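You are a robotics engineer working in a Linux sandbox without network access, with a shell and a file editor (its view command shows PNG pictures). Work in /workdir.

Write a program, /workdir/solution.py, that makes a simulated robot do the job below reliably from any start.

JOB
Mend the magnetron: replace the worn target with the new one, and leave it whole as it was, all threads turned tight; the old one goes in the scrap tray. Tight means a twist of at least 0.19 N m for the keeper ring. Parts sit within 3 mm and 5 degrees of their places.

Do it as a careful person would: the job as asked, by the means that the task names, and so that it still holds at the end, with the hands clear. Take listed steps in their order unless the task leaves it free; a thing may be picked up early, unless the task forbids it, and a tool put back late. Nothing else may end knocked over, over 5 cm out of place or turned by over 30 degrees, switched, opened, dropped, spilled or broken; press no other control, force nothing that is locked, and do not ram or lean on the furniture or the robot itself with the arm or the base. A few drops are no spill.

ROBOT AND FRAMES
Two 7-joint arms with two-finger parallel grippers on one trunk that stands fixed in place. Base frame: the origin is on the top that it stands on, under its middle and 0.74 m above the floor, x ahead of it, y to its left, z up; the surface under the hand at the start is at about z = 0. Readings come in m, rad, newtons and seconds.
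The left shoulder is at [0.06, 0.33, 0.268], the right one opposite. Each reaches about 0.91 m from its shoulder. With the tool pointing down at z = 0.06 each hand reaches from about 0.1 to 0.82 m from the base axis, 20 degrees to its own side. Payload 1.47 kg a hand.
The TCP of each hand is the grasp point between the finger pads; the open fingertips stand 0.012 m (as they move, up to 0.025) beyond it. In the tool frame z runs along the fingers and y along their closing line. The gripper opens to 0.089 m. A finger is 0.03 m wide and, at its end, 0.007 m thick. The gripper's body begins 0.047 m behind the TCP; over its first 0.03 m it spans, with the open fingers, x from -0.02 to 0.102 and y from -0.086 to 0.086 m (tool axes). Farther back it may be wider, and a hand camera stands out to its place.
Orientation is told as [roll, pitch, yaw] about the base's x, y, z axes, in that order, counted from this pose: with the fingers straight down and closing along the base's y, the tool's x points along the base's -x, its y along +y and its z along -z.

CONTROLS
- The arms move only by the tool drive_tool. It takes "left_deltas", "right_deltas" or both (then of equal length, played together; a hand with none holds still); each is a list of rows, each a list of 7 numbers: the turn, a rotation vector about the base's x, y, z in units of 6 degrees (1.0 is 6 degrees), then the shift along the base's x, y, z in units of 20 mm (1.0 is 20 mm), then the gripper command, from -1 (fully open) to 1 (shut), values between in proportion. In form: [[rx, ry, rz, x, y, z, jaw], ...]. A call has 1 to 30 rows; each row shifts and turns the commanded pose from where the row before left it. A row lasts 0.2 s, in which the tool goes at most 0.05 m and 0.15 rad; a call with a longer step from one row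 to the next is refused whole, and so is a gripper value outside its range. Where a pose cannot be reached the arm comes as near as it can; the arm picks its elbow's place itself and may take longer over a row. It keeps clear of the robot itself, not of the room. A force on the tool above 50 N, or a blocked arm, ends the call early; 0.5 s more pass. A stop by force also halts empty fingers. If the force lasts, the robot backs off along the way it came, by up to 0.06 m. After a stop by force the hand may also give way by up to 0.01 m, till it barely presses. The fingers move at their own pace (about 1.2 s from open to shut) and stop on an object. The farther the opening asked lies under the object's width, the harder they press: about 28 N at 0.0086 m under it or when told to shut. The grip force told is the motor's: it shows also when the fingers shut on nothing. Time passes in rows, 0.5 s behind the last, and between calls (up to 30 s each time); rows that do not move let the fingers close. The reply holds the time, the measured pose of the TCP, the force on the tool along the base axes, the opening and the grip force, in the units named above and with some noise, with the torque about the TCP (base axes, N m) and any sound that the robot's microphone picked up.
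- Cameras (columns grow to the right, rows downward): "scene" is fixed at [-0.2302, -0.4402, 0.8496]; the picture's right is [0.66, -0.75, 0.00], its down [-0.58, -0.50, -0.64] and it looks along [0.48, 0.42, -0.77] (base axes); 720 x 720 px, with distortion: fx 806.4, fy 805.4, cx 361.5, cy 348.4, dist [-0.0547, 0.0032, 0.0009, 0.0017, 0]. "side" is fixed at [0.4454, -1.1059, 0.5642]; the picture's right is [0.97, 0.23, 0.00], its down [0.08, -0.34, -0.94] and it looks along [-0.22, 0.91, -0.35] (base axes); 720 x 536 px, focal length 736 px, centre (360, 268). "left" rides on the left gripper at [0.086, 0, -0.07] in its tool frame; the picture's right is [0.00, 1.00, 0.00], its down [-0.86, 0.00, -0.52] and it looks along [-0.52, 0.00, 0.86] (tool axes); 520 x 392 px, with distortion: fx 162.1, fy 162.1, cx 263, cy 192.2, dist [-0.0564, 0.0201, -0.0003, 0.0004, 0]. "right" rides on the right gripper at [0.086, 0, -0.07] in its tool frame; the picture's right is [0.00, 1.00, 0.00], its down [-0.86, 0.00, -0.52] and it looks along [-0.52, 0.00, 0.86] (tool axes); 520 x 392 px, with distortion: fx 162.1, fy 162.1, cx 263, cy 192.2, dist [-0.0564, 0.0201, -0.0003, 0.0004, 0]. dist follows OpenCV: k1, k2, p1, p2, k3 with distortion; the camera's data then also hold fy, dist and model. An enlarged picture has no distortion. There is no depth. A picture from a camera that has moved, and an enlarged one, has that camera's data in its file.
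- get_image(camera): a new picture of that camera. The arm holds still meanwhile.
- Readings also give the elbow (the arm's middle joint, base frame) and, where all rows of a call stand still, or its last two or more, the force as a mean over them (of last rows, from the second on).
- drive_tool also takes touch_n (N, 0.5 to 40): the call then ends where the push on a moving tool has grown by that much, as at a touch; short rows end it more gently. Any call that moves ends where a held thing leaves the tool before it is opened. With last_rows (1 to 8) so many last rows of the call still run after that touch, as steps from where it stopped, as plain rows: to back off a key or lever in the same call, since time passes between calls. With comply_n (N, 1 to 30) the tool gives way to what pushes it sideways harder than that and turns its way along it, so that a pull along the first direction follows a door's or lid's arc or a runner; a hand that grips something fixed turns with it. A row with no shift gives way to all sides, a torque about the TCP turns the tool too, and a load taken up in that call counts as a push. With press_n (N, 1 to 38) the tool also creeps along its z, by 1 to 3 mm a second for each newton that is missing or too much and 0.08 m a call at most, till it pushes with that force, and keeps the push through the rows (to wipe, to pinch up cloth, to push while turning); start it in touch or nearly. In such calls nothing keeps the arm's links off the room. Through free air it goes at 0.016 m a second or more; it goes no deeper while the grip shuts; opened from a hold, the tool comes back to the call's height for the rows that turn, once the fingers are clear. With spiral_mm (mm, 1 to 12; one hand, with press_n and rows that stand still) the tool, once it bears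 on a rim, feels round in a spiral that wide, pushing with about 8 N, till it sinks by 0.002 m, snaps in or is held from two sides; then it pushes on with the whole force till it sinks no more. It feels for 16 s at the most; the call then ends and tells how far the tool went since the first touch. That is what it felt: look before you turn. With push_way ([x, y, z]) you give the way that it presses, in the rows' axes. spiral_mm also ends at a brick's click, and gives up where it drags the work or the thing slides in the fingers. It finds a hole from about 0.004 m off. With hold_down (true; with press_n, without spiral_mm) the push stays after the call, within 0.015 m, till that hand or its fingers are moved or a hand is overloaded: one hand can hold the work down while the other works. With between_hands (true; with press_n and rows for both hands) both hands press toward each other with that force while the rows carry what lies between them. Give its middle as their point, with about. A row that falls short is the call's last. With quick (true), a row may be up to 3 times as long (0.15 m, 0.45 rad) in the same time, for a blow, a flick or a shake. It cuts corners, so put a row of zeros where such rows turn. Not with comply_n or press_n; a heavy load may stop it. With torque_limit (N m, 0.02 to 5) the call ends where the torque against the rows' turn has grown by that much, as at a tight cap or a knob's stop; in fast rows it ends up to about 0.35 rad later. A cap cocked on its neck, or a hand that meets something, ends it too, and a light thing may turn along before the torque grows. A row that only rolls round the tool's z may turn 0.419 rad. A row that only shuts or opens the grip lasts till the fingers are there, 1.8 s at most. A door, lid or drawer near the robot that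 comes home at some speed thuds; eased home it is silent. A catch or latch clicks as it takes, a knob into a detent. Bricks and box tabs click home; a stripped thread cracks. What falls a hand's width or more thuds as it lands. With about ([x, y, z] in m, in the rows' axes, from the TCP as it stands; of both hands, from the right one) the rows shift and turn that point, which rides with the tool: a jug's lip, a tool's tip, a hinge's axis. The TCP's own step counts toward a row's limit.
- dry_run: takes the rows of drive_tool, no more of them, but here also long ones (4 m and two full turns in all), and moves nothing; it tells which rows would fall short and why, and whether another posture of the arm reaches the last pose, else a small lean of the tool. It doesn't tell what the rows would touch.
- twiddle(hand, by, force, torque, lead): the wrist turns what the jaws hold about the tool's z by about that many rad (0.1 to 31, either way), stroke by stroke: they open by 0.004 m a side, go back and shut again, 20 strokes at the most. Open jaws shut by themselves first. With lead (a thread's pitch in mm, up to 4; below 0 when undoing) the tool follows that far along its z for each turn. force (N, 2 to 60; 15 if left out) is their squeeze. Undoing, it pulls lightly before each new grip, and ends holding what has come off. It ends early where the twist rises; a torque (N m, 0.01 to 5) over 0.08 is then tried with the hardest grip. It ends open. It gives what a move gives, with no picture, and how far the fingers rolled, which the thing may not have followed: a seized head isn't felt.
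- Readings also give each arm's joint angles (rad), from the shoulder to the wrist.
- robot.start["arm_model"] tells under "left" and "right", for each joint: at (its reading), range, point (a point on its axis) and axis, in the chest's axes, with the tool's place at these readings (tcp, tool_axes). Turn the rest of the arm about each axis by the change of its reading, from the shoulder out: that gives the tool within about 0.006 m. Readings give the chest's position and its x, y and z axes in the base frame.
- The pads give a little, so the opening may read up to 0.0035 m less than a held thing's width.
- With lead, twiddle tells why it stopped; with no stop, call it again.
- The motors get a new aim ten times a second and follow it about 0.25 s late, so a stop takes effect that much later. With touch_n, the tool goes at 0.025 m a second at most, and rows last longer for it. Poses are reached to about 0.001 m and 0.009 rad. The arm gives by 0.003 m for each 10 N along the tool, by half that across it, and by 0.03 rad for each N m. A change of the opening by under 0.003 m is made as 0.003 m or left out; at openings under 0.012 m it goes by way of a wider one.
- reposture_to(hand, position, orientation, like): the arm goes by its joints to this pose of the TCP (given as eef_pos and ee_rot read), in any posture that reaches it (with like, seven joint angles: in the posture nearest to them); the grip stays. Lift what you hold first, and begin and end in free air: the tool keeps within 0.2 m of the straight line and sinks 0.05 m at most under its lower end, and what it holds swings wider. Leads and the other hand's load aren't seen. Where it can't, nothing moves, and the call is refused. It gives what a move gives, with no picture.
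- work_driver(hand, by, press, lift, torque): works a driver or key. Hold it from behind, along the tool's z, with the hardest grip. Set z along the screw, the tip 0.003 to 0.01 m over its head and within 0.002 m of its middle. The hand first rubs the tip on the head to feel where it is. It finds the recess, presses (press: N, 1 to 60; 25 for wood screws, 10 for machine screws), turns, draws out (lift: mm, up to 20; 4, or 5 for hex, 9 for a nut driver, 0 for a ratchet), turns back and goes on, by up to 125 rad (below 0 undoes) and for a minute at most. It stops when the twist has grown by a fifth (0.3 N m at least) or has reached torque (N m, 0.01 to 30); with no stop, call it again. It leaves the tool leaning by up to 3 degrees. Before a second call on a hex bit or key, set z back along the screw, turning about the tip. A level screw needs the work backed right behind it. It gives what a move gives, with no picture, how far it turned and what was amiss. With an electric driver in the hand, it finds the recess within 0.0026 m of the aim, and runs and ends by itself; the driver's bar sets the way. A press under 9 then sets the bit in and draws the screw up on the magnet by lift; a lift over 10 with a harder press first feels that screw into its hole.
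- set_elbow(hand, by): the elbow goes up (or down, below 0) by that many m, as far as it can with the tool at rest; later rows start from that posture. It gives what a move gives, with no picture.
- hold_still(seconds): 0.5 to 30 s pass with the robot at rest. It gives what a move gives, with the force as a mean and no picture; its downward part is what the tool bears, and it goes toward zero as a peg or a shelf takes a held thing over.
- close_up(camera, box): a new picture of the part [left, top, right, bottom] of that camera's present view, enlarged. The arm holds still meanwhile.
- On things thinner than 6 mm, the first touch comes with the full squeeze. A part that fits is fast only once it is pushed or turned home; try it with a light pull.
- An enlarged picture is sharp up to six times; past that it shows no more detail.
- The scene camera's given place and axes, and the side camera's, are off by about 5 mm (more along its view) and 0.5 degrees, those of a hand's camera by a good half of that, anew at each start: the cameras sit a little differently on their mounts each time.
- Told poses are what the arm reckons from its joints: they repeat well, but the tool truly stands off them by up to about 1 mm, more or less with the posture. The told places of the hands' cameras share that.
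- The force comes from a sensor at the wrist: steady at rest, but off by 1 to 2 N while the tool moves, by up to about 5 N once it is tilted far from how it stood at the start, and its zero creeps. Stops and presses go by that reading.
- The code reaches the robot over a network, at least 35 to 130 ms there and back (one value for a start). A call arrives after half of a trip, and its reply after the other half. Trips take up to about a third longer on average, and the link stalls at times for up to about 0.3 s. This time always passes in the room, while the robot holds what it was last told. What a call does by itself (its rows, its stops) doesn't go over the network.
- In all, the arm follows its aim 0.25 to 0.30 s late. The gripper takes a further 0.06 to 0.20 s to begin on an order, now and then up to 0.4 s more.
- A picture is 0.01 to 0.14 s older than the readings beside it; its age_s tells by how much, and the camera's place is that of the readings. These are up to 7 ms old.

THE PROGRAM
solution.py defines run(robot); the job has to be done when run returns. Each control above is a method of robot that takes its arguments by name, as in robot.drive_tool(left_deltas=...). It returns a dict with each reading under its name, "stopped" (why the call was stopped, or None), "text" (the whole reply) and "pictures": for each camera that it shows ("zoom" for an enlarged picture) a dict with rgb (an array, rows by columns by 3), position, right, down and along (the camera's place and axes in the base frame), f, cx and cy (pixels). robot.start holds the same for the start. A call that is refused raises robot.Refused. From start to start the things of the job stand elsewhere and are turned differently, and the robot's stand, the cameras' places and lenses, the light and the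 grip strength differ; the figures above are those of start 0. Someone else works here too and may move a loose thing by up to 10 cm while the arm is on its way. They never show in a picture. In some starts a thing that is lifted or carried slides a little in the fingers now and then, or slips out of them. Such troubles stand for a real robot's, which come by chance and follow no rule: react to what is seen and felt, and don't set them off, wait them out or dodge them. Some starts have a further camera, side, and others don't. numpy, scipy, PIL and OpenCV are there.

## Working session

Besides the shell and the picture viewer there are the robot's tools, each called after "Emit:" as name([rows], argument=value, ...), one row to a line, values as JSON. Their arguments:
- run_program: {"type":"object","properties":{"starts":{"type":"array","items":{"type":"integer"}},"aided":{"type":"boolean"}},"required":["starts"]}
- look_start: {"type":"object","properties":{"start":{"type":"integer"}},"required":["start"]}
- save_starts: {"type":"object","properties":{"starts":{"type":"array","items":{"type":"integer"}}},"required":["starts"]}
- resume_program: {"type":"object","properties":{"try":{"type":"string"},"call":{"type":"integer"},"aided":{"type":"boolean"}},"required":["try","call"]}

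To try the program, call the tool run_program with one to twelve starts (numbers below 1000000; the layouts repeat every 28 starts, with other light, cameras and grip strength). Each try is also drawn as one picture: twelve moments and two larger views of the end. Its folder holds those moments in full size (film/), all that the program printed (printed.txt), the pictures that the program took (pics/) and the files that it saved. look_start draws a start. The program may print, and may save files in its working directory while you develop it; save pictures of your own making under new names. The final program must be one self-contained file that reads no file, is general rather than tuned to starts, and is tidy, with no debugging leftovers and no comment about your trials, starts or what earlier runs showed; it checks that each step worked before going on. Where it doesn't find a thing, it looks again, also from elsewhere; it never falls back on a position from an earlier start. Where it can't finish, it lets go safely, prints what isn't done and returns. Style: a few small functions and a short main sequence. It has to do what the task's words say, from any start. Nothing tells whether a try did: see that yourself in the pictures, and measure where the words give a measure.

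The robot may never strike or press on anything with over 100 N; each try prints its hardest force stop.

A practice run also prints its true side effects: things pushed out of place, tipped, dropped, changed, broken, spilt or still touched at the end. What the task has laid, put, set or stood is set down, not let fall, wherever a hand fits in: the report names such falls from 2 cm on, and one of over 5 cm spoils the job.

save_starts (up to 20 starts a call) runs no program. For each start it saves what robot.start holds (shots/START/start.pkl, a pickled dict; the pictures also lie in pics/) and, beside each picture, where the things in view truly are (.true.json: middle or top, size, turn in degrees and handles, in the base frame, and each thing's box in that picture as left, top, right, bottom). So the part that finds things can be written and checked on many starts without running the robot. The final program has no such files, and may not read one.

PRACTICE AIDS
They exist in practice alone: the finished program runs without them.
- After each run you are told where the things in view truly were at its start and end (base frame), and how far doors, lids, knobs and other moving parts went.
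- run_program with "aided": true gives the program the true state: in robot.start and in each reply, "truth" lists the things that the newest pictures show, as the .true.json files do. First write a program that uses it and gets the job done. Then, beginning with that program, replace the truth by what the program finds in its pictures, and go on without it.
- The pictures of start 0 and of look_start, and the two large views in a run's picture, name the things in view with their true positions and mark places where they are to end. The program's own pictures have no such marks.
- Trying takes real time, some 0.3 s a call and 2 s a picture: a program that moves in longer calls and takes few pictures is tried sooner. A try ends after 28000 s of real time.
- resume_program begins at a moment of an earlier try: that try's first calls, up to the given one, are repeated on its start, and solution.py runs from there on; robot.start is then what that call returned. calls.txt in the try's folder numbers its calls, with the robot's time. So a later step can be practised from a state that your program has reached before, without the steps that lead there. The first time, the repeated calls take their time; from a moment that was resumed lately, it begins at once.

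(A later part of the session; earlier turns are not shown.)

```bash
cd /workdir; cat > summ.py <<'E'
import json,glob,pickle,sys
for s in range(28):
    th={}
    for f in glob.glob(f'shots/{s}/pics/*.true.json'):
        for t in json.load(open(f))['things']: th[t['name']]=t
    st=pickle.load(open(f'shots/{s}/start.pkl','rb'))
    print(s, list(st['pictures'].keys()), st['left_eef_pos'], st['right_eef_pos'])
    for n,t in sorted(th.items()):
        print('   ',n,t.get('centre',t.get('top')),t['size'],t['yaw'],t.get('foot_top_z'))
E
python summ.py; python -c "
import pickle
s=pickle.load(open('shots/0/start.pkl','rb'))
for k,v in s.items():
    if k!='pictures': print(k,v)
for k,v in s['pictures'].items(): print(k,{a:(b if a!='rgb' else b.shape) for a,b in v.items()})
"
```

```text
0 ['scene', 'right', 'left', 'side'] [0.3683, 0.1344, 0.3376] [0.3258, -0.2169, 0.371]
    chimney [0.21, -0.02, 0.087] [0.052, 0.052, 0.024] -90.0 [0.075, 0.099]
    glove box [0.515, 0.4, 0.035] [0.12, 0.23, 0.07] -86.0 [0.0, 0.07]
    ground shield [0.21, -0.02, 0.057] [0.059, 0.059, 0.05] -90.0 [0.032, 0.082]
    head scrap [0.215, 0.18, 0.004] [0.114, 0.114] -90.0 None
    leaflet [0.502, -0.114, 0.133] [0.42, 0.193, 0.265] -93.0 [0.0, 0.265]
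    new target [0.067, -0.162, 0.029] [0.038, 0.038, 0.006] -67.0 [0.026, 0.032]
    scrap tray [0.215, 0.18, 0.013] [0.12, 0.12, 0.025] -90.0 [0.0, 0.025]
    shutter [0.21, -0.045, 0.116] [0.107, 0.056, 0.03] -90.0 [0.101, 0.131]
    target stand [0.067, -0.162, 0.013] [0.06, 0.06, 0.026] -67.0 [0.0, 0.026]
1 ['scene', 'right', 'left', 'side'] [0.3811, 0.0899, 0.3465] [0.4145, -0.205, 0.3228]
    chimney [0.21, -0.02, 0.087] [0.052, 0.052, 0.024] -90.0 [0.075, 0.099]
    ground shield [0.21, -0.02, 0.057] [0.059, 0.059, 0.05] -90.0 [0.032, 0.082]
    head scrap [0.215, 0.18, 0.004] [0.114, 0.114] -90.0 None
    leaflet [0.519, -0.125, 0.133] [0.42, 0.193, 0.265] -86.0 [0.0, 0.265]
    new target [0.139, -0.171, 0.029] [0.038, 0.038, 0.006] -102.0 [0.026, 0.032]
    scrap tray [0.215, 0.18, 0.013] [0.12, 0.12, 0.025] -90.0 [0.0, 0.025]
    shutter [0.21, -0.045, 0.116] [0.107, 0.056, 0.03] -90.0 [0.101, 0.131]
    target stand [0.139, -0.171, 0.013] [0.06, 0.06, 0.026] -102.0 [0.0, 0.026]
2 ['scene', 'right', 'left', 'side'] [0.441, 0.1435, 0.2888] [0.3473, -0.1804, 0.3644]
    chimney [0.21, -0.02, 0.087] [0.052, 0.052, 0.024] -90.0 [0.075, 0.099]
    glove box [0.515, 0.4, 0.035] [0.12, 0.23, 0.07] -86.0 [0.0, 0.07]
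    ground shield [0.21, -0.02, 0.057] [0.059, 0.059, 0.05] -90.0 [0.032, 0.082]
    head scrap [0.215, 0.18, 0.004] [0.114, 0.114] -90.0 None
    leaflet [0.505, -0.057, 0.133] [0.42, 0.193, 0.265] -103.0 [0.0, 0.265]
    new target [0.07, -0.175, 0.029] [0.038, 0.038, 0.006] -68.0 [0.026, 0.032]
    scrap tray [0.215, 0.18, 0.013] [0.12, 0.12, 0.025] -90.0 [0.0, 0.025]
    shutter [0.21, -0.045, 0.116] [0.107, 0.056, 0.03] -90.0 [0.101, 0.131]
3 ['scene', 'right', 'left', 'side'] [0.4258, 0.1821, 0.2928] [0.36, -0.1542, 0.386]
    chimney [0.21, -0.02, 0.087] [0.052, 0.052, 0.024] -90.0 [0.075, 0.099]
    glove box [0.515, 0.4, 0.035] [0.12, 0.23, 0.07] -86.0 [0.0, 0.07]
    ground shield [0.21, -0.02, 0.057] [0.059, 0.059, 0.05] -90.0 [0.032, 0.082]
    head scrap [0.215, 0.18, 0.004] [0.114, 0.114] -90.0 None
    leaflet [0.493, -0.112, 0.133] [0.42, 0.193, 0.265] -101.0 [0.0, 0.265]
    new target [0.076, -0.137, 0.029] [0.038, 0.038, 0.006] -113.0 [0.026, 0.032]
    scrap tray [0.215, 0.18, 0.013] [0.12, 0.12, 0.025] -90.0 [0.0, 0.025]
    shutter [0.21, -0.045, 0.116] [0.107, 0.056, 0.03] -90.0 [0.101, 0.131]
4 ['scene', 'right', 'left', 'side'] [0.4622, 0.0245, 0.3292] [0.397, -0.5039, 0.3255]
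    chimney [0.21, -0.12, 0.087] [0.052, 0.052, 0.024] -90.0 [0.075, 0.099]
    glove box [0.515, 0.3, 0.035] [0.12, 0.23, 0.07] -86.0 [0.0, 0.07]
    ground shield [0.21, -0.12, 0.057] [0.059, 0.059, 0.05] -90.0 [0.032, 0.082]
    leaflet [0.505, -0.276, 0.133] [0.42, 0.193, 0.265] -88.0 [0.0, 0.265]
    new target [0.309, -0.196, 0.029] [0.038, 0.038, 0.006] -99.0 [0.026, 0.032]
    scrap tray [0.215, 0.08, 0.013] [0.12, 0.12, 0.025] -90.0 [0.0, 0.025]
    shutter [0.21, -0.145, 0.116] [0.107, 0.056, 0.03] -90.0 [0.101, 0.131]
    target stand [0.309, -0.196, 0.013] [0.06, 0.06, 0.026] -99.0 [0.0, 0.026]
    wash bottle [0.517, -0.686, 0.115] [0.08, 0.072, 0.23] 60.0 [0.0, 0.23]
5 ['scene', 'right', 'left', 'side'] [0.3522, 0.5349, 0.3657] [0.3186, 0.032, 0.3747]
    chimney [0.26, 0.23, 0.087] [0.052, 0.052, 0.024] -90.0 [0.075, 0.099]
    glove box [0.565, 0.65, 0.035] [0.12, 0.23, 0.07] -86.0 [0.0, 0.07]
    ground shield [0.26, 0.23, 0.057] [0.059, 0.059, 0.05] -90.0 [0.032, 0.082]
    head scrap [0.265, 0.43, 0.004] [0.114, 0.114] -90.0 None
    leaflet [0.498, 0.254, 0.133] [0.42, 0.193, 0.265] -84.0 [0.0, 0.265]
    new target [0.322, 0.069, 0.029] [0.038, 0.038, 0.006] -124.0 [0.026, 0.032]
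    scrap tray [0.265, 0.43, 0.013] [0.12, 0.12, 0.025] -90.0 [0.0, 0.025]
    shutter [0.26, 0.205, 0.116] [0.107, 0.056, 0.03] -90.0 [0.101, 0.131]
    target stand [0.322, 0.069, 0.013] [0.06, 0.06, 0.026] -124.0 [0.0, 0.026]
6 ['scene', 'right', 'left', 'side'] [0.3766, 0.5186, 0.3215] [0.4629, 0.003, 0.3075]
    chimney [0.26, 0.23, 0.087] [0.052, 0.052, 0.024] -90.0 [0.075, 0.099]
    glove box [0.565, 0.65, 0.035] [0.12, 0.23, 0.07] -86.0 [0.0, 0.07]
    ground shield [0.26, 0.23, 0.057] [0.059, 0.059, 0.05] -90.0 [0.032, 0.082]
    head scrap [0.265, 0.43, 0.004] [0.114, 0.114] -90.0 None
    leaflet [0.497, 0.24, 0.133] [0.42, 0.193, 0.265] -100.0 [0.0, 0.265]
    new target [0.156, 0.172, 0.029] [0.038, 0.038, 0.006] -115.0 [0.026, 0.032]
    scrap tray [0.265, 0.43, 0.013] [0.12, 0.12, 0.025] -90.0 [0.0, 0.025]
    shutter [0.26, 0.205, 0.116] [0.107, 0.056, 0.03] -90.0 [0.101, 0.131]
    wash bottle [0.567, -0.336, 0.115] [0.08, 0.072, 0.23] 60.0 [0.0, 0.23]
7 ['scene', 'right', 'left', 'side'] [0.3915, -0.0161, 0.3786] [0.4044, -0.4968, 0.3069]
    chimney [0.21, -0.12, 0.087] [0.052, 0.052, 0.024] -90.0 [0.075, 0.099]
    ground shield [0.21, -0.12, 0.057] [0.059, 0.059, 0.05] -90.0 [0.032, 0.082]
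    head scrap [0.215, 0.08, 0.004] [0.114, 0.114] -90.0 None
    leaflet [0.457, -0.358, 0.133] [0.42, 0.193, 0.265] -70.0 [0.0, 0.265]
    new target [0.242, -0.319, 0.029] [0.038, 0.038, 0.006] -110.0 [0.026, 0.032]
    scrap tray [0.215, 0.08, 0.013] [0.12, 0.12, 0.025] -90.0 [0.0, 0.025]
    shutter [0.21, -0.145, 0.116] [0.107, 0.056, 0.03] -90.0 [0.101, 0.131]
    target stand [0.242, -0.319, 0.013] [0.06, 0.06, 0.026] -110.0 [0.0, 0.026]
    wash bottle [0.517, -0.686, 0.115] [0.08, 0.072, 0.23] 60.0 [0.0, 0.23]
8 ['scene', 'right', 'left', 'side'] [0.3679, 0.1347, 0.3264] [0.3567, -0.1617, 0.3473]
    chimney [0.21, -0.02, 0.087] [0.052, 0.052, 0.024] -90.0 [0.075, 0.099]
    glove box [0.515, 0.4, 0.035] [0.12, 0.23, 0.07] -86.0 [0.0, 0.07]
    ground shield [0.21, -0.02, 0.057] [0.059, 0.059, 0.05] -90.0 [0.032, 0.082]
    head scrap [0.215, 0.18, 0.004] [0.114, 0.114] -90.0 None
    leaflet [0.506, 0.014, 0.133] [0.42, 0.193, 0.265] -98.0 [0.0, 0.265]
    new target [0.194, -0.143, 0.029] [0.038, 0.038, 0.006] -52.0 [0.026, 0.032]
    scrap tray [0.215, 0.18, 0.013] [0.12, 0.12, 0.025] -90.0 [0.0, 0.025]
    shutter [0.21, -0.045, 0.116] [0.107, 0.056, 0.03] -90.0 [0.101, 0.131]
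    target stand [0.194, -0.143, 0.013] [0.06, 0.06, 0.026] -52.0 [0.0, 0.026]
9 ['scene', 'right', 'left', 'side'] [0.3761, 0.542, 0.3825] [0.4631, -0.0009, 0.3647]
    chimney [0.26, 0.13, 0.087] [0.052, 0.052, 0.024] -90.0 [0.075, 0.099]
    glove box [0.565, 0.55, 0.035] [0.12, 0.23, 0.07] -86.0 [0.0, 0.07]
    ground shield [0.26, 0.13, 0.057] [0.059, 0.059, 0.05] -90.0 [0.032, 0.082]
    head scrap [0.265, 0.33, 0.004] [0.114, 0.114] -90.0 None
    leaflet [0.528, 0.098, 0.133] [0.42, 0.193, 0.265] -85.0 [0.0, 0.265]
    new target [0.132, -0.033, 0.029] [0.038, 0.038, 0.006] -85.0 [0.026, 0.032]
    scrap tray [0.265, 0.33, 0.013] [0.12, 0.12, 0.025] -90.0 [0.0, 0.025]
    shutter [0.26, 0.105, 0.116] [0.107, 0.056, 0.03] -90.0 [0.101, 0.131]
10 ['scene', 'right', 'left', 'side'] [0.3806, 0.0917, 0.3769] [0.3237, -0.2208, 0.3785]
    chimney [0.21, -0.02, 0.087] [0.052, 0.052, 0.024] -90.0 [0.075, 0.099]
    ground shield [0.21, -0.02, 0.057] [0.059, 0.059, 0.05] -90.0 [0.032, 0.082]
    head scrap [0.215, 0.18, 0.004] [0.114, 0.114] -90.0 None
    leaflet [0.53, -0.113, 0.133] [0.42, 0.193, 0.265] -91.0 [0.0, 0.265]
    new target [0.249, -0.22, 0.029] [0.038, 0.038, 0.006] -103.0 [0.026, 0.032]
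    scrap tray [0.215, 0.18, 0.013] [0.12, 0.12, 0.025] -90.0 [0.0, 0.025]
    shutter [0.21, -0.045, 0.116] [0.107, 0.056, 0.03] -90.0 [0.101, 0.131]
    target stand [0.249, -0.22, 0.013] [0.06, 0.06, 0.026] -103.0 [0.0, 0.026]
11 ['scene', 'right', 'left', 'side'] [0.4616, 0.0299, 0.369] [0.4206, -0.3286, 0.3025]
    chimney [0.21, -0.07, 0.087] [0.052, 0.052, 0.024] -90.0 [0.075, 0.099]
    ground shield [0.21, -0.07, 0.057] [0.059, 0.059, 0.05] -90.0 [0.032, 0.082]
    head scrap [0.215, 0.13, 0.004] [0.114, 0.114] -90.0 None
    leaflet [0.445, -0.259, 0.133] [0.42, 0.193, 0.265] -107.0 [0.0, 0.265]
    new target [0.077, -0.121, 0.029] [0.038, 0.038, 0.006] -111.0 [0.026, 0.032]
    scrap tray [0.215, 0.13, 0.013] [0.12, 0.12, 0.025] -90.0 [0.0, 0.025]
    shutter [0.21, -0.095, 0.116] [0.107, 0.056, 0.03] -90.0 [0.101, 0.131]
    wash bottle [0.517, -0.636, 0.115] [0.08, 0.072, 0.23] 60.0 [0.0, 0.23]
12 ['scene', 'right', 'left', 'side'] [0.3819, 0.5145, 0.3312] [0.3886, 0.0477, 0.3628]
    chimney [0.26, 0.13, 0.087] [0.052, 0.052, 0.024] -90.0 [0.075, 0.099]
    glove box [0.565, 0.55, 0.035] [0.12, 0.23, 0.07] -86.0 [0.0, 0.07]
    ground shield [0.26, 0.13, 0.057] [0.059, 0.059, 0.05] -90.0 [0.032, 0.082]
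    head scrap [0.265, 0.33, 0.004] [0.114, 0.114] -90.0 None
    leaflet [0.533, -0.003, 0.133] [0.42, 0.193, 0.265] -95.0 [0.0, 0.265]
    new target [0.213, -0.023, 0.029] [0.038, 0.038, 0.006] -119.0 [0.026, 0.032]
    scrap tray [0.265, 0.33, 0.013] [0.12, 0.12, 0.025] -90.0 [0.0, 0.025]
    shutter [0.26, 0.105, 0.116] [0.107, 0.056, 0.03] -90.0 [0.101, 0.131]
    target stand [0.213, -0.023, 0.013] [0.06, 0.06, 0.026] -119.0 [0.0, 0.026]
13 ['scene', 'right', 'left', 'side'] [0.3765, 0.5471, 0.3326] [0.4627, 0.0084, 0.3531]
    chimney [0.26, 0.13, 0.087] [0.052, 0.052, 0.024] -90.0 [0.075, 0.099]
    glove box [0.565, 0.55, 0.035] [0.12, 0.23, 0.07] -86.0 [0.0, 0.07]
    ground shield [0.26, 0.13, 0.057] [0.059, 0.059, 0.05] -90.0 [0.032, 0.082]
    head scrap [0.265, 0.33, 0.004] [0.114, 0.114] -90.0 None
    leaflet [0.501, 0.073, 0.133] [0.42, 0.193, 0.265] -72.0 [0.0, 0.265]
    new target [0.127, 0.042, 0.029] [0.038, 0.038, 0.006] -73.0 [0.026, 0.032]
    scrap tray [0.265, 0.33, 0.013] [0.12, 0.12, 0.025] -90.0 [0.0, 0.025]
    shutter [0.26, 0.105, 0.116] [0.107, 0.056, 0.03] -90.0 [0.101, 0.131]
14 ['scene', 'right', 'left', 'side'] [0.3733, 0.5298, 0.3798] [0.4624, 0.0077, 0.3475]
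    chimney [0.26, 0.13, 0.087] [0.052, 0.052, 0.024] -90.0 [0.075, 0.099]
    glove box [0.565, 0.55, 0.035] [0.12, 0.23, 0.07] -86.0 [0.0, 0.07]
    ground shield [0.26, 0.13, 0.057] [0.059, 0.059, 0.05] -90.0 [0.032, 0.082]
    head scrap [0.265, 0.33, 0.004] [0.114, 0.114] -90.0 None
    leaflet [0.497, -0.04, 0.133] [0.42, 0.193, 0.265] -95.0 [0.0, 0.265]
    new target [0.182, -0.079, 0.029] [0.038, 0.038, 0.006] -112.0 [0.026, 0.032]
    scrap tray [0.265, 0.33, 0.013] [0.12, 0.12, 0.025] -90.0 [0.0, 0.025]
    shutter [0.26, 0.105, 0.116] [0.107, 0.056, 0.03] -90.0 [0.101, 0.131]
    target stand [0.182, -0.079, 0.013] [0.06, 0.06, 0.026] -112.0 [0.0, 0.026]
15 ['scene', 'right', 'left', 'side'] [0.3786, 0.397, 0.3332] [0.3849, 0.0728, 0.3766]
    chimney [0.26, 0.23, 0.087] [0.052, 0.052, 0.024] -90.0 [0.075, 0.099]
    glove box [0.565, 0.65, 0.035] [0.12, 0.23, 0.07] -86.0 [0.0, 0.07]
    ground shield [0.26, 0.23, 0.057] [0.059, 0.059, 0.05] -90.0 [0.032, 0.082]
    head scrap [0.265, 0.43, 0.004] [0.114, 0.114] -90.0 None
    leaflet [0.505, 0.058, 0.133] [0.42, 0.193, 0.265] -87.0 [0.0, 0.265]
    new target [0.334, 0.09, 0.029] [0.038, 0.038, 0.006] -89.0 [0.026, 0.032]
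    scrap tray [0.265, 0.43, 0.013] [0.12, 0.12, 0.025] -90.0 [0.0, 0.025]
    shutter [0.26, 0.205, 0.116] [0.107, 0.056, 0.03] -90.0 [0.101, 0.131]
    target stand [0.334, 0.09, 0.013] [0.06, 0.06, 0.026] -89.0 [0.0, 0.026]
16 ['scene', 'right', 'left', 'side'] [0.4633, -0.01, 0.3686] [0.3383, -0.4281, 0.3681]
    chimney [0.16, -0.17, 0.087] [0.052, 0.052, 0.024] -90.0 [0.075, 0.099]
    glove box [0.465, 0.25, 0.035] [0.12, 0.23, 0.07] -86.0 [0.0, 0.07]
    ground shield [0.16, -0.17, 0.057] [0.059, 0.059, 0.05] -90.0 [0.032, 0.082]
    head scrap [0.165, 0.03, 0.004] [0.114, 0.114] -90.0 None
    leaflet [0.355, -0.364, 0.133] [0.42, 0.193, 0.265] -90.0 [0.0, 0.265]
    new target [0.207, -0.378, 0.029] [0.038, 0.038, 0.006] -82.0 [0.026, 0.032]
    shutter [0.16, -0.195, 0.116] [0.107, 0.056, 0.03] -90.0 [0.101, 0.131]
    target stand [0.207, -0.378, 0.013] [0.06, 0.06, 0.026] -82.0 [0.0, 0.026]
    wash bottle [0.467, -0.736, 0.115] [0.08, 0.072, 0.23] 60.0 [0.0, 0.23]
17 ['scene', 'right', 'left', 'side'] [0.4136, 0.4888, 0.3208] [0.4623, 0.0162, 0.3457]
    chimney [0.26, 0.13, 0.087] [0.052, 0.052, 0.024] -90.0 [0.075, 0.099]
    glove box [0.565, 0.55, 0.035] [0.12, 0.23, 0.07] -86.0 [0.0, 0.07]
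    ground shield [0.26, 0.13, 0.057] [0.059, 0.059, 0.05] -90.0 [0.032, 0.082]
    head scrap [0.265, 0.33, 0.004] [0.114, 0.114] -90.0 None
    leaflet [0.511, -0.037, 0.133] [0.42, 0.193, 0.265] -88.0 [0.0, 0.265]
    new target [0.167, -0.014, 0.029] [0.038, 0.038, 0.006] -99.0 [0.026, 0.032]
    scrap tray [0.265, 0.33, 0.013] [0.12, 0.12, 0.025] -90.0 [0.0, 0.025]
    shutter [0.26, 0.105, 0.116] [0.107, 0.056, 0.03] -90.0 [0.101, 0.131]
    target stand [0.167, -0.014, 0.013] [0.06, 0.06, 0.026] -99.0 [0.0, 0.026]
18 ['scene', 'right', 'left', 'side'] [0.3173, -0.0453, 0.3719] [0.4545, -0.4398, 0.3099]
    chimney [0.21, -0.12, 0.087] [0.052, 0.052, 0.024] -90.0 [0.075, 0.099]
    ground shield [0.21, -0.12, 0.057] [0.059, 0.059, 0.05] -90.0 [0.032, 0.082]
    head scrap [0.215, 0.08, 0.004] [0.114, 0.114] -90.0 None
    leaflet [0.519, -0.087, 0.133] [0.42, 0.193, 0.265] -86.0 [0.0, 0.265]
    new target [0.312, -0.235, 0.029] [0.038, 0.038, 0.006] -73.0 [0.026, 0.032]
    scrap tray [0.215, 0.08, 0.013] [0.12, 0.12, 0.025] -90.0 [0.0, 0.025]
    shutter [0.21, -0.145, 0.116] [0.107, 0.056, 0.03] -90.0 [0.101, 0.131]
    target stand [0.312, -0.235, 0.013] [0.06, 0.06, 0.026] -73.0 [0.0, 0.026]
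    wash bottle [0.517, -0.686, 0.115] [0.08, 0.072, 0.23] 60.0 [0.0, 0.23]
19 ['scene', 'right', 'left', 'side'] [0.3918, 0.4997, 0.36] [0.386, 0.0606, 0.3013]
    chimney [0.26, 0.23, 0.087] [0.052, 0.052, 0.024] -90.0 [0.075, 0.099]
    glove box [0.565, 0.65, 0.035] [0.12, 0.23, 0.07] -86.0 [0.0, 0.07]
    ground shield [0.26, 0.23, 0.057] [0.059, 0.059, 0.05] -90.0 [0.032, 0.082]
    head scrap [0.265, 0.43, 0.004] [0.114, 0.114] -90.0 None
    leaflet [0.471, 0.242, 0.133] [0.42, 0.193, 0.265] -91.0 [0.0, 0.265]
    new target [0.218, 0.105, 0.029] [0.038, 0.038, 0.006] -115.0 [0.026, 0.032]
    scrap tray [0.265, 0.43, 0.013] [0.12, 0.12, 0.025] -90.0 [0.0, 0.025]
    shutter [0.26, 0.205, 0.116] [0.107, 0.056, 0.03] -90.0 [0.101, 0.131]
    target stand [0.218, 0.105, 0.013] [0.06, 0.06, 0.026] -115.0 [0.0, 0.026]
20 ['scene', 'right', 'left', 'side'] [0.3865, 0.4838, 0.3562] [0.3846, 0.0769, 0.3476]
    chimney [0.26, 0.23, 0.087] [0.052, 0.052, 0.024] -90.0 [0.075, 0.099]
    glove box [0.565, 0.65, 0.035] [0.12, 0.23, 0.07] -86.0 [0.0, 0.07]
    ground shield [0.26, 0.23, 0.057] [0.059, 0.059, 0.05] -90.0 [0.032, 0.082]
    head scrap [0.265, 0.43, 0.004] [0.114, 0.114] -90.0 None
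    leaflet [0.452, 0.245, 0.133] [0.42, 0.193, 0.265] -89.0 [0.0, 0.265]
    new target [0.112, 0.123, 0.029] [0.038, 0.038, 0.006] -69.0 [0.026, 0.032]
    scrap tray [0.265, 0.43, 0.013] [0.12, 0.12, 0.025] -90.0 [0.0, 0.025]
    shutter [0.26, 0.205, 0.116] [0.107, 0.056, 0.03] -90.0 [0.101, 0.131]
    target stand [0.112, 0.123, 0.013] [0.06, 0.06, 0.026] -69.0 [0.0, 0.026]
21 ['scene', 'right', 'left', 'side'] [0.4565, 0.0763, 0.3818] [0.4146, -0.2047, 0.2885]
    chimney [0.21, -0.02, 0.087] [0.052, 0.052, 0.024] -90.0 [0.075, 0.099]
    ground shield [0.21, -0.02, 0.057] [0.059, 0.059, 0.05] -90.0 [0.032, 0.082]
    head scrap [0.215, 0.18, 0.004] [0.114, 0.114] -90.0 None
    leaflet [0.541, -0.138, 0.133] [0.42, 0.193, 0.265] -89.0 [0.0, 0.265]
    new target [0.173, -0.243, 0.029] [0.038, 0.038, 0.006] -114.0 [0.026, 0.032]
    shutter [0.21, -0.045, 0.116] [0.107, 0.056, 0.03] -90.0 [0.101, 0.131]
    target stand [0.173, -0.243, 0.013] [0.06, 0.06, 0.026] -114.0 [0.0, 0.026]
22 ['scene', 'right', 'left', 'side'] [0.3747, 0.5202, 0.3343] [0.3851, 0.0722, 0.3413]
    chimney [0.26, 0.23, 0.087] [0.052, 0.052, 0.024] -90.0 [0.075, 0.099]
    glove box [0.565, 0.65, 0.035] [0.12, 0.23, 0.07] -86.0 [0.0, 0.07]
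    ground shield [0.26, 0.23, 0.057] [0.059, 0.059, 0.05] -90.0 [0.032, 0.082]
    head scrap [0.265, 0.43, 0.004] [0.114, 0.114] -90.0 None
    leaflet [0.512, 0.023, 0.133] [0.42, 0.193, 0.265] -70.0 [0.0, 0.265]
    new target [0.219, 0.087, 0.029] [0.038, 0.038, 0.006] -83.0 [0.026, 0.032]
    scrap tray [0.265, 0.43, 0.013] [0.12, 0.12, 0.025] -90.0 [0.0, 0.025]
    shutter [0.26, 0.205, 0.116] [0.107, 0.056, 0.03] -90.0 [0.101, 0.131]
    target stand [0.219, 0.087, 0.013] [0.06, 0.06, 0.026] -83.0 [0.0, 0.026]
23 ['scene', 'right', 'left', 'side'] [0.3823, 0.0847, 0.3316] [0.4372, -0.2336, 0.2897]
    chimney [0.21, -0.02, 0.087] [0.052, 0.052, 0.024] -90.0 [0.075, 0.099]
    ground shield [0.21, -0.02, 0.057] [0.059, 0.059, 0.05] -90.0 [0.032, 0.082]
    head scrap [0.215, 0.18, 0.004] [0.114, 0.114] -90.0 None
    leaflet [0.529, -0.16, 0.133] [0.42, 0.193, 0.265] -89.0 [0.0, 0.265]
    new target [0.333, -0.213, 0.029] [0.038, 0.038, 0.006] -128.0 [0.026, 0.032]
    scrap tray [0.215, 0.18, 0.013] [0.12, 0.12, 0.025] -90.0 [0.0, 0.025]
    shutter [0.21, -0.045, 0.116] [0.107, 0.056, 0.03] -90.0 [0.101, 0.131]
    target stand [0.333, -0.213, 0.013] [0.06, 0.06, 0.026] -128.0 [0.0, 0.026]
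    wash bottle [0.517, -0.586, 0.115] [0.08, 0.072, 0.23] 60.0 [0.0, 0.23]
24 ['scene', 'right', 'left', 'side'] [0.3673, 0.1357, 0.3088] [0.4031, -0.2277, 0.3211]
    chimney [0.21, -0.02, 0.087] [0.052, 0.052, 0.024] -90.0 [0.075, 0.099]
    glove box [0.515, 0.4, 0.035] [0.12, 0.23, 0.07] -86.0 [0.0, 0.07]
    ground shield [0.21, -0.02, 0.057] [0.059, 0.059, 0.05] -90.0 [0.032, 0.082]
    head scrap [0.215, 0.18, 0.004] [0.114, 0.114] -90.0 None
    leaflet [0.502, -0.203, 0.133] [0.42, 0.193, 0.265] -99.0 [0.0, 0.265]
    new target [0.204, -0.223, 0.029] [0.038, 0.038, 0.006] -74.0 [0.026, 0.032]
    scrap tray [0.215, 0.18, 0.013] [0.12, 0.12, 0.025] -90.0 [0.0, 0.025]
    shutter [0.21, -0.045, 0.116] [0.107, 0.056, 0.03] -90.0 [0.101, 0.131]
    target stand [0.204, -0.223, 0.013] [0.06, 0.06, 0.026] -74.0 [0.0, 0.026]
25 ['scene', 'right', 'left', 'side'] [0.3734, 0.4068, 0.3816] [0.3864, 0.0641, 0.3024]
    chimney [0.26, 0.13, 0.087] [0.052, 0.052, 0.024] -90.0 [0.075, 0.099]
    glove box [0.565, 0.55, 0.035] [0.12, 0.23, 0.07] -86.0 [0.0, 0.07]
    ground shield [0.26, 0.13, 0.057] [0.059, 0.059, 0.05] -90.0 [0.032, 0.082]
    head scrap [0.265, 0.33, 0.004] [0.114, 0.114] -90.0 None
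    leaflet [0.5, -0.004, 0.133] [0.42, 0.193, 0.265] -71.0 [0.0, 0.265]
    new target [0.173, -0.001, 0.029] [0.038, 0.038, 0.006] -100.0 [0.026, 0.032]
    scrap tray [0.265, 0.33, 0.013] [0.12, 0.12, 0.025] -90.0 [0.0, 0.025]
    shutter [0.26, 0.105, 0.116] [0.107, 0.056, 0.03] -90.0 [0.101, 0.131]
    target stand [0.173, -0.001, 0.013] [0.06, 0.06, 0.026] -100.0 [0.0, 0.026]
26 ['scene', 'right', 'left', 'side'] [0.3901, 0.2486, 0.3196] [0.3834, -0.0804, 0.2901]
    chimney [0.21, 0.03, 0.087] [0.052, 0.052, 0.024] -90.0 [0.075, 0.099]
    glove box [0.515, 0.45, 0.035] [0.12, 0.23, 0.07] -86.0 [0.0, 0.07]
    ground shield [0.21, 0.03, 0.057] [0.059, 0.059, 0.05] -90.0 [0.032, 0.082]
    head scrap [0.215, 0.23, 0.004] [0.114, 0.114] -90.0 None
    leaflet [0.528, 0.028, 0.133] [0.42, 0.193, 0.265] -93.0 [0.0, 0.265]
    new target [0.093, -0.137, 0.029] [0.038, 0.038, 0.006] -69.0 [0.026, 0.032]
    scrap tray [0.215, 0.23, 0.013] [0.12, 0.12, 0.025] -90.0 [0.0, 0.025]
    shutter [0.21, 0.005, 0.116] [0.107, 0.056, 0.03] -90.0 [0.101, 0.131]
    target stand [0.093, -0.137, 0.013] [0.06, 0.06, 0.026] -69.0 [0.0, 0.026]
27 ['scene', 'right', 'left', 'side'] [0.3868, 0.0591, 0.3335] [0.3761, -0.2705, 0.3041]
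    chimney [0.21, -0.07, 0.087] [0.052, 0.052, 0.024] -90.0 [0.075, 0.099]
    glove box [0.515, 0.35, 0.035] [0.12, 0.23, 0.07] -86.0 [0.0, 0.07]
    ground shield [0.21, -0.07, 0.057] [0.059, 0.059, 0.05] -90.0 [0.032, 0.082]
    head scrap [0.215, 0.13, 0.004] [0.114, 0.114] -90.0 None
    leaflet [0.501, -0.057, 0.133] [0.42, 0.193, 0.265] -91.0 [0.0, 0.265]
    new target [0.096, -0.135, 0.029] [0.038, 0.038, 0.006] -59.0 [0.026, 0.032]
    scrap tray [0.215, 0.13, 0.013] [0.12, 0.12, 0.025] -90.0 [0.0, 0.025]
    shutter [0.21, -0.095, 0.116] [0.107, 0.056, 0.03] -90.0 [0.101, 0.131]
    target stand [0.096, -0.135, 0.013] [0.06, 0.06, 0.026] -59.0 [0.0, 0.026]
stopped None
text clock: 0.0
left_eef_pos: [0.3683, 0.1344, 0.3376]
left_ee_rot: [0.0, 0.002, 0.005]
left_ft_force: [0.0, 0.0, 0.0]
left_torque: [0.0, 0.0, 0.0]
left_width: 0.0887
left_finger_force: 0.0
left_joint angles: [1.068, -0.424, -0.4, 2.103, -0.161, 1.435, -2.414]
left_elbow: [0.041, 0.407, 0.5549]
right_eef_pos: [0.3258, -0.2169, 0.371]
right_ee_rot: [0.0, 0.0, 0.002]
right_ft_force: [0.1, 0.1, -0.1]
right_torque: [-0.01, 0.02, 0.0]
right_width: 0.0887
right_finger_force: 0.0
right_joint angles: [1.08, -0.717, -0.424, 2.173, -0.274, 1.637, -2.409]
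right_elbow: [0.0061, -0.4782, 0.5201]
chest position: [-0.0002, 0.0001, 0.268]
chest axes: [[1.0, 0.0004, 0.0], [-0.0004, 1.0, 0.0], [0.0, 0.0, 1.0]]
clock 0.0
left_eef_pos [0.3683, 0.1344, 0.3376]
left_ee_rot [0.0, 0.002, 0.005]
left_ft_force [0.0, 0.0, 0.0]
left_torque [0.0, 0.0, 0.0]
left_width 0.0887
left_finger_force 0.0
left_joint angles [1.068, -0.424, -0.4, 2.103, -0.161, 1.435, -2.414]
left_elbow [0.041, 0.407, 0.5549]
right_eef_pos [0.3258, -0.2169, 0.371]
right_ee_rot [0.0, 0.0, 0.002]
right_ft_force [0.1, 0.1, -0.1]
right_torque [-0.01, 0.02, 0.0]
right_width 0.0887
right_finger_force 0.0
right_joint angles [1.08, -0.717, -0.424, 2.173, -0.274, 1.637, -2.409]
right_elbow [0.0061, -0.4782, 0.5201]
chest position [-0.0002, 0.0001, 0.268]
chest axes [[1.0, 0.0004, 0.0], [-0.0004, 1.0, 0.0], [0.0, 0.0, 1.0]]
arm_model {'left': {'at': [1.06884, -0.42324, -0.40003, 2.10242, -0.16144, 1.43518, -2.41414], 'range': [[-3.05433, 3.05433], [-2.02458, 2.05949], [-3.05433, 3.05433], [-0.05236, 3.15905], [-3.05433, 3.05433], [-1.65806, 3.10669], [-3.05433, 3.05433]], 'point': [[0.06, 0.33, 0.0], [0.06, 0.33, 0.0], [0.0021, 0.4355, 0.2672], [0.0412, 0.4067, 0.287], [0.3117, 0.1846, 0.3162], [0.3117, 0.1846, 0.3162], [0.3686, 0.1343, 0.2192]], 'axis': [[0.0, 0.0, -1.0], [0.8767, 0.4811, 0.0], [0.1976, -0.3601, -0.9118], [0.6367, 0.7544, -0.1599], [-0.7427, 0.6557, 0.136], [0.6617, 0.7497, -0.0007], [0.0011, 0.0, 1.0]], 'slides': [False, False, False, False, False, False, False], 'tcp': [0.3684, 0.1343, 0.0694], 'tool_axes': [[-1.0, -0.0044, 0.0011], [-0.0044, 1.0, 0.0], [-0.0011, 0.0, -1.0]]}, 'right': {'at': [1.08088, -0.7175, -0.42324, 2.17328, -0.27419, 1.6366, -2.40838], 'range': [[-3.05433, 3.05433], [-2.02458, 2.05949], [-3.05433, 3.05433], [-0.05236, 3.15905], [-3.05433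, 3.05433], [-1.65806, 3.10669], [-3.05433, 3.05433]], 'point': [[0.06, -0.33, 0.0], [0.06, -0.33, 0.0], [-0.0306, -0.5, 0.2208], [0.0054, -0.4783, 0.2523], [0.2693, -0.2681, 0.3496], [0.2693, -0.2681, 0.3496], [0.3257, -0.2171, 0.2527]], 'axis': [[0.0, 0.0, 1.0], [-0.8824, 0.4705, 0.0], [-0.3094, -0.5802, 0.7535], [-0.6589, 0.7021, 0.2701], [0.7403, 0.669, 0.0669], [-0.6705, 0.7419, -0.0001], [0.0009, 0.0006, -1.0]], 'slides': [False, False, False, False, False, False, False], 'tcp': [0.3259, -0.217, 0.1029], 'tool_axes': [[-1.0, -0.0017, -0.0009], [-0.0017, 1.0, 0.0006], [0.0009, 0.0006, -1.0]]}}
scene {'position': array([-0.2302, -0.4402,  0.8496]), 'right': array([ 0.6559, -0.7549,  0.    ]), 'down': array([-0.5808, -0.5046, -0.6388]), 'along': array([ 0.4822,  0.419 , -0.7694]), 'f': 806.4, 'cx': 361.5, 'cy': 348.4, 'fy': 805.4, 'dist': array([-0.0547,  0.0032,  0.0009,  0.0017,  0.    ]), 'model': 'radial', 'age_s': 0.042, 'rgb': (720, 720, 3)}
right {'position': array([ 0.2394, -0.2175,  0.4413]), 'right': array([-2.e-03,  1.e+00,  7.e-04]), 'down': array([0.8558, 0.0014, 0.5174]), 'along': array([ 0.5174,  0.0017, -0.8558]), 'f': 162.1, 'cx': 263.0, 'cy': 192.2, 'fy': 162.1, 'dist': array([-0.0564,  0.0201, -0.0003,  0.0004,  0.    ]), 'model': 'radial', 'age_s': 0.027, 'rgb': (392, 520, 3)}
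left {'position': array([0.2821, 0.1345, 0.4084]), 'right': array([-0.0052,  1.    , -0.    ]), 'down': array([0.8566, 0.0045, 0.516 ]), 'along': array([ 0.516 ,  0.0027, -0.8566]), 'f': 162.1, 'cx': 263.0, 'cy': 192.2, 'fy': 162.1, 'dist': array([-0.0564,  0.0201, -0.0003,  0.0004,  0.    ]), 'model': 'radial', 'age_s': 0.046, 'rgb': (392, 520, 3)}
side {'position': array([ 0.4454, -1.1059,  0.5642]), 'right': array([0.9727, 0.2319, 0.    ]), 'down': array([ 0.0807, -0.3382, -0.9376]), 'along': array([-0.2175,  0.912 , -0.3477]), 'f': 736.3, 'cx': 360.0, 'cy': 268.0, 'age_s': 0.05, 'rgb': (536, 720, 3)}
```

```bash
cd /workdir; mkdir -p my; cat > mont.py <<'E'
import pickle,numpy as np,cv2
from PIL import Image
for cam in ['scene']:
  for k in range(2):
    ims=[]
    for s in range(k*14,k*14+14):
        st=pickle.load(open(f'shots/{s}/start.pkl','rb'))
        im=cv2.resize(st['pictures'][cam]['rgb'],(400,400),interpolation=cv2.INTER_AREA).copy()
        cv2.putText(im,str(s),(5,25),0,0.9,(255,255,0),2)
        ims.append(im)
    ims.append(ims[0]*0)
    M=np.vstack([np.hstack(ims[i*5:i*5+5]) for i in range(3)])
    Image.fromarray(M).save(f'my/mont_{cam}{k}.png')
for s in range(28):
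    st=pickle.load(open(f'shots/{s}/start.pkl','rb'))
    p=st['pictures']['scene']; q=st['pictures']['side']
    print(s,p['position'],p['along'],p['f'],q['position'],q['along'],st['pictures']['right']['f'],st['pictures']['left']['f'], st['arm_model']['right']['point'][0], st['chest position'])
E
python mont.py
```

```text
0 [-0.2302 -0.4402  0.8496] [ 0.4822  0.419  -0.7694] 806.4 [ 0.4454 -1.1059  0.5642] [-0.2175  0.912  -0.3477] 162.1 162.1 [0.06, -0.33, 0.0] [-0.0002, 0.0001, 0.268]
1 [0.4209 0.9427 0.869 ] [-0.1797 -0.7771 -0.6031] 930.6 [-0.0725  0.1305  1.005 ] [ 0.2696 -0.2294 -0.9352] 162.1 162.1 [0.06, -0.33, 0.0] [-0.0002, -0.0, 0.2679]
2 [-0.2742 -0.375   0.7694] [ 0.5152  0.4582 -0.7243] 718.4 [0.212  0.7595 0.5021] [ 0.086  -0.8957 -0.4363] 162.1 162.1 [0.06, -0.33, 0.0] [-0.0001, 0.0002, 0.2678]
3 [-0.2394 -0.4325  0.7877] [ 0.5104  0.4883 -0.7078] 788.0 [0.4954 0.6738 0.482 ] [-0.3783 -0.8307 -0.4086] 162.1 162.1 [0.06, -0.33, 0.0] [-0.0001, 0.0, 0.2681]
4 [-0.104   0.3662  0.7476] [ 0.3335 -0.6769 -0.6562] 827.5 [ 0.0645 -0.9753  0.4285] [ 0.2259  0.9278 -0.297 ] 162.1 162.1 [0.06, -0.33, 0.0] [-0.0001, -0.0001, 0.2681]
5 [-0.0652  0.8841  0.6109] [ 0.4332 -0.7188 -0.5438] 805.9 [ 0.3829 -0.4622  0.3487] [-0.239   0.9387 -0.2486] 162.1 162.1 [0.06, -0.33, 0.0] [-0.0001, 0.0, 0.2679]
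6 [-0.1392 -0.3815  0.6307] [ 0.3732  0.7771 -0.5067] 854.1 [0.0632 1.0347 0.5002] [ 0.1631 -0.8971 -0.4106] 162.1 162.1 [0.06, -0.33, 0.0] [0.0001, -0.0, 0.2681]
7 [-0.2011  0.3521  0.7566] [ 0.5331 -0.5301 -0.6594] 854.1 [ 0.1999 -1.3513  0.6114] [ 0.0211  0.9247 -0.3802] 162.1 162.1 [0.06, -0.33, 0.0] [-0.0, 0.0001, 0.2679]
8 [-0.1969 -0.454   0.6492] [ 0.5421  0.6185 -0.5689] 793.8 [0.1213 0.7689 0.4051] [ 0.232  -0.9161 -0.3269] 162.1 162.1 [0.06, -0.33, 0.0] [-0.0, 0.0001, 0.268]
9 [-0.2169 -0.2882  0.7833] [ 0.5543  0.4504 -0.6999] 665.7 [ 0.4682 -0.5065  0.5547] [-0.3176  0.7867 -0.5294] 162.1 162.1 [0.06, -0.33, 0.0] [0.0, -0.0, 0.2679]
10 [0.234  0.6006 0.7468] [ 0.0719 -0.6867 -0.7234] 827.6 [ 0.0305 -0.8     0.3599] [ 0.3847  0.8952 -0.2252] 162.1 162.1 [0.06, -0.33, 0.0] [0.0001, 0.0001, 0.268]
11 [-0.4255 -0.4796  0.6397] [ 0.6931  0.4736 -0.5434] 654.4 [-0.0021  0.0754  0.995 ] [ 0.2628 -0.1116 -0.9584] 162.1 162.1 [0.06, -0.33, 0.0] [-0.0, -0.0001, 0.2681]
12 [-0.2998 -0.299   0.7178] [ 0.6814  0.4363 -0.5877] 896.4 [-0.0396  0.9697  0.4916] [ 0.3389 -0.8637 -0.373 ] 162.1 162.1 [0.06, -0.33, 0.0] [0.0, 0.0001, 0.268]
13 [ 0.0553 -0.3592  0.8718] [ 0.0622  0.6726 -0.7374] 863.9 [-0.2247 -0.0086  1.3589] [ 0.2879  0.0549 -0.9561] 162.1 162.1 [0.06, -0.33, 0.0] [-0.0001, -0.0, 0.2683]
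14 [-0.2009 -0.2767  0.842 ] [ 0.5363  0.4265 -0.7283] 721.0 [-0.0972  0.9511  0.495 ] [ 0.3945 -0.8396 -0.3734] 162.1 162.1 [0.06, -0.33, 0.0] [0.0002, -0.0, 0.2678]
15 [-0.2236  0.8882  1.056 ] [ 0.432  -0.5066 -0.7461] 930.6 [-0.1563  0.9183  0.3975] [ 0.514  -0.8023 -0.3035] 162.1 162.1 [0.06, -0.33, 0.0] [0.0, 0.0, 0.2679]
16 [-0.1047 -0.0134  0.7786] [ 0.3486 -0.0839 -0.9335] 349.6 [0.1465 0.5948 0.3831] [ 0.2188 -0.9224 -0.3182] 162.1 162.1 [0.06, -0.33, 0.0] [0.0002, 0.0001, 0.2681]
17 [0.2336 0.7838 0.8133] [ 0.0422 -0.6744 -0.7371] 916.6 [-0.6745  2.0283  0.7264] [ 0.4187 -0.8703 -0.2594] 162.1 162.1 [0.06, -0.33, 0.0] [0.0, -0.0001, 0.2681]
18 [-0.3154  0.3621  0.6135] [ 0.6103 -0.5753 -0.5446] 836.9 [ 0.0837 -0.9562  0.4135] [ 0.2207  0.9434 -0.2477] 162.1 162.1 [0.06, -0.33, 0.0] [0.0, -0.0001, 0.2681]
19 [-0.1633 -0.1455  0.7712] [ 0.5465  0.4864 -0.6817] 891.0 [0.0254 1.0404 0.3528] [ 0.2602 -0.9345 -0.2429] 162.1 162.1 [0.06, -0.33, 0.0] [0.0, 0.0, 0.268]
20 [-0.0942 -0.3246  0.694 ] [ 0.3374  0.7237 -0.602 ] 688.8 [-0.1661  1.024   0.3595] [ 0.3953 -0.889  -0.2312] 162.1 162.1 [0.06, -0.33, 0.0] [0.0001, 0.0001, 0.268]
21 [-0.272   0.4206  0.7491] [ 0.4713 -0.5955 -0.6506] 836.5 [0.1417 0.8102 0.3192] [ 0.2026 -0.957  -0.2077] 162.1 162.1 [0.06, -0.33, 0.0] [0.0001, 0.0001, 0.268]
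22 [0.1791 1.3469 1.3549] [ 0.0691 -0.6772 -0.7326] 930.6 [ 0.3205 -0.6624  0.4519] [-0.0969  0.9237 -0.3706] 162.1 162.1 [0.06, -0.33, 0.0] [-0.0001, -0.0001, 0.2681]
23 [-0.168  -0.5293  0.7711] [ 0.5093  0.5683 -0.6463] 717.3 [0.3853 0.7677 0.3526] [-0.217  -0.9445 -0.2466] 162.1 162.1 [0.06, -0.33, 0.0] [0.0002, -0.0001, 0.2682]
24 [0.4316 0.6348 0.5932] [-0.2838 -0.7836 -0.5527] 835.9 [-0.0161  1.0446  0.5761] [ 0.2622 -0.8969 -0.3562] 162.1 162.1 [0.06, -0.33, 0.0] [-0.0, -0.0002, 0.2681]
25 [ 0.7881 -0.6636  0.9224] [-0.4589  0.5967 -0.6583] 930.6 [ 0.2132 -0.7395  0.3437] [ 0.0764  0.9746 -0.2106] 162.1 162.1 [0.06, -0.33, 0.0] [0.0001, -0.0002, 0.268]
26 [-0.1639 -0.3343  0.842 ] [ 0.3881  0.4489 -0.8049] 728.4 [0.3799 0.8074 0.423 ] [-0.2102 -0.9189 -0.3338] 162.1 162.1 [0.06, -0.33, 0.0] [0.0, -0.0001, 0.2679]
27 [-0.1364 -0.5366  0.7731] [ 0.4026  0.6049 -0.6871] 681.0 [0.5125 0.6284 0.4067] [-0.4446 -0.8381 -0.3161] 162.1 162.1 [0.06, -0.33, 0.0] [-0.0, -0.0001, 0.268]
```

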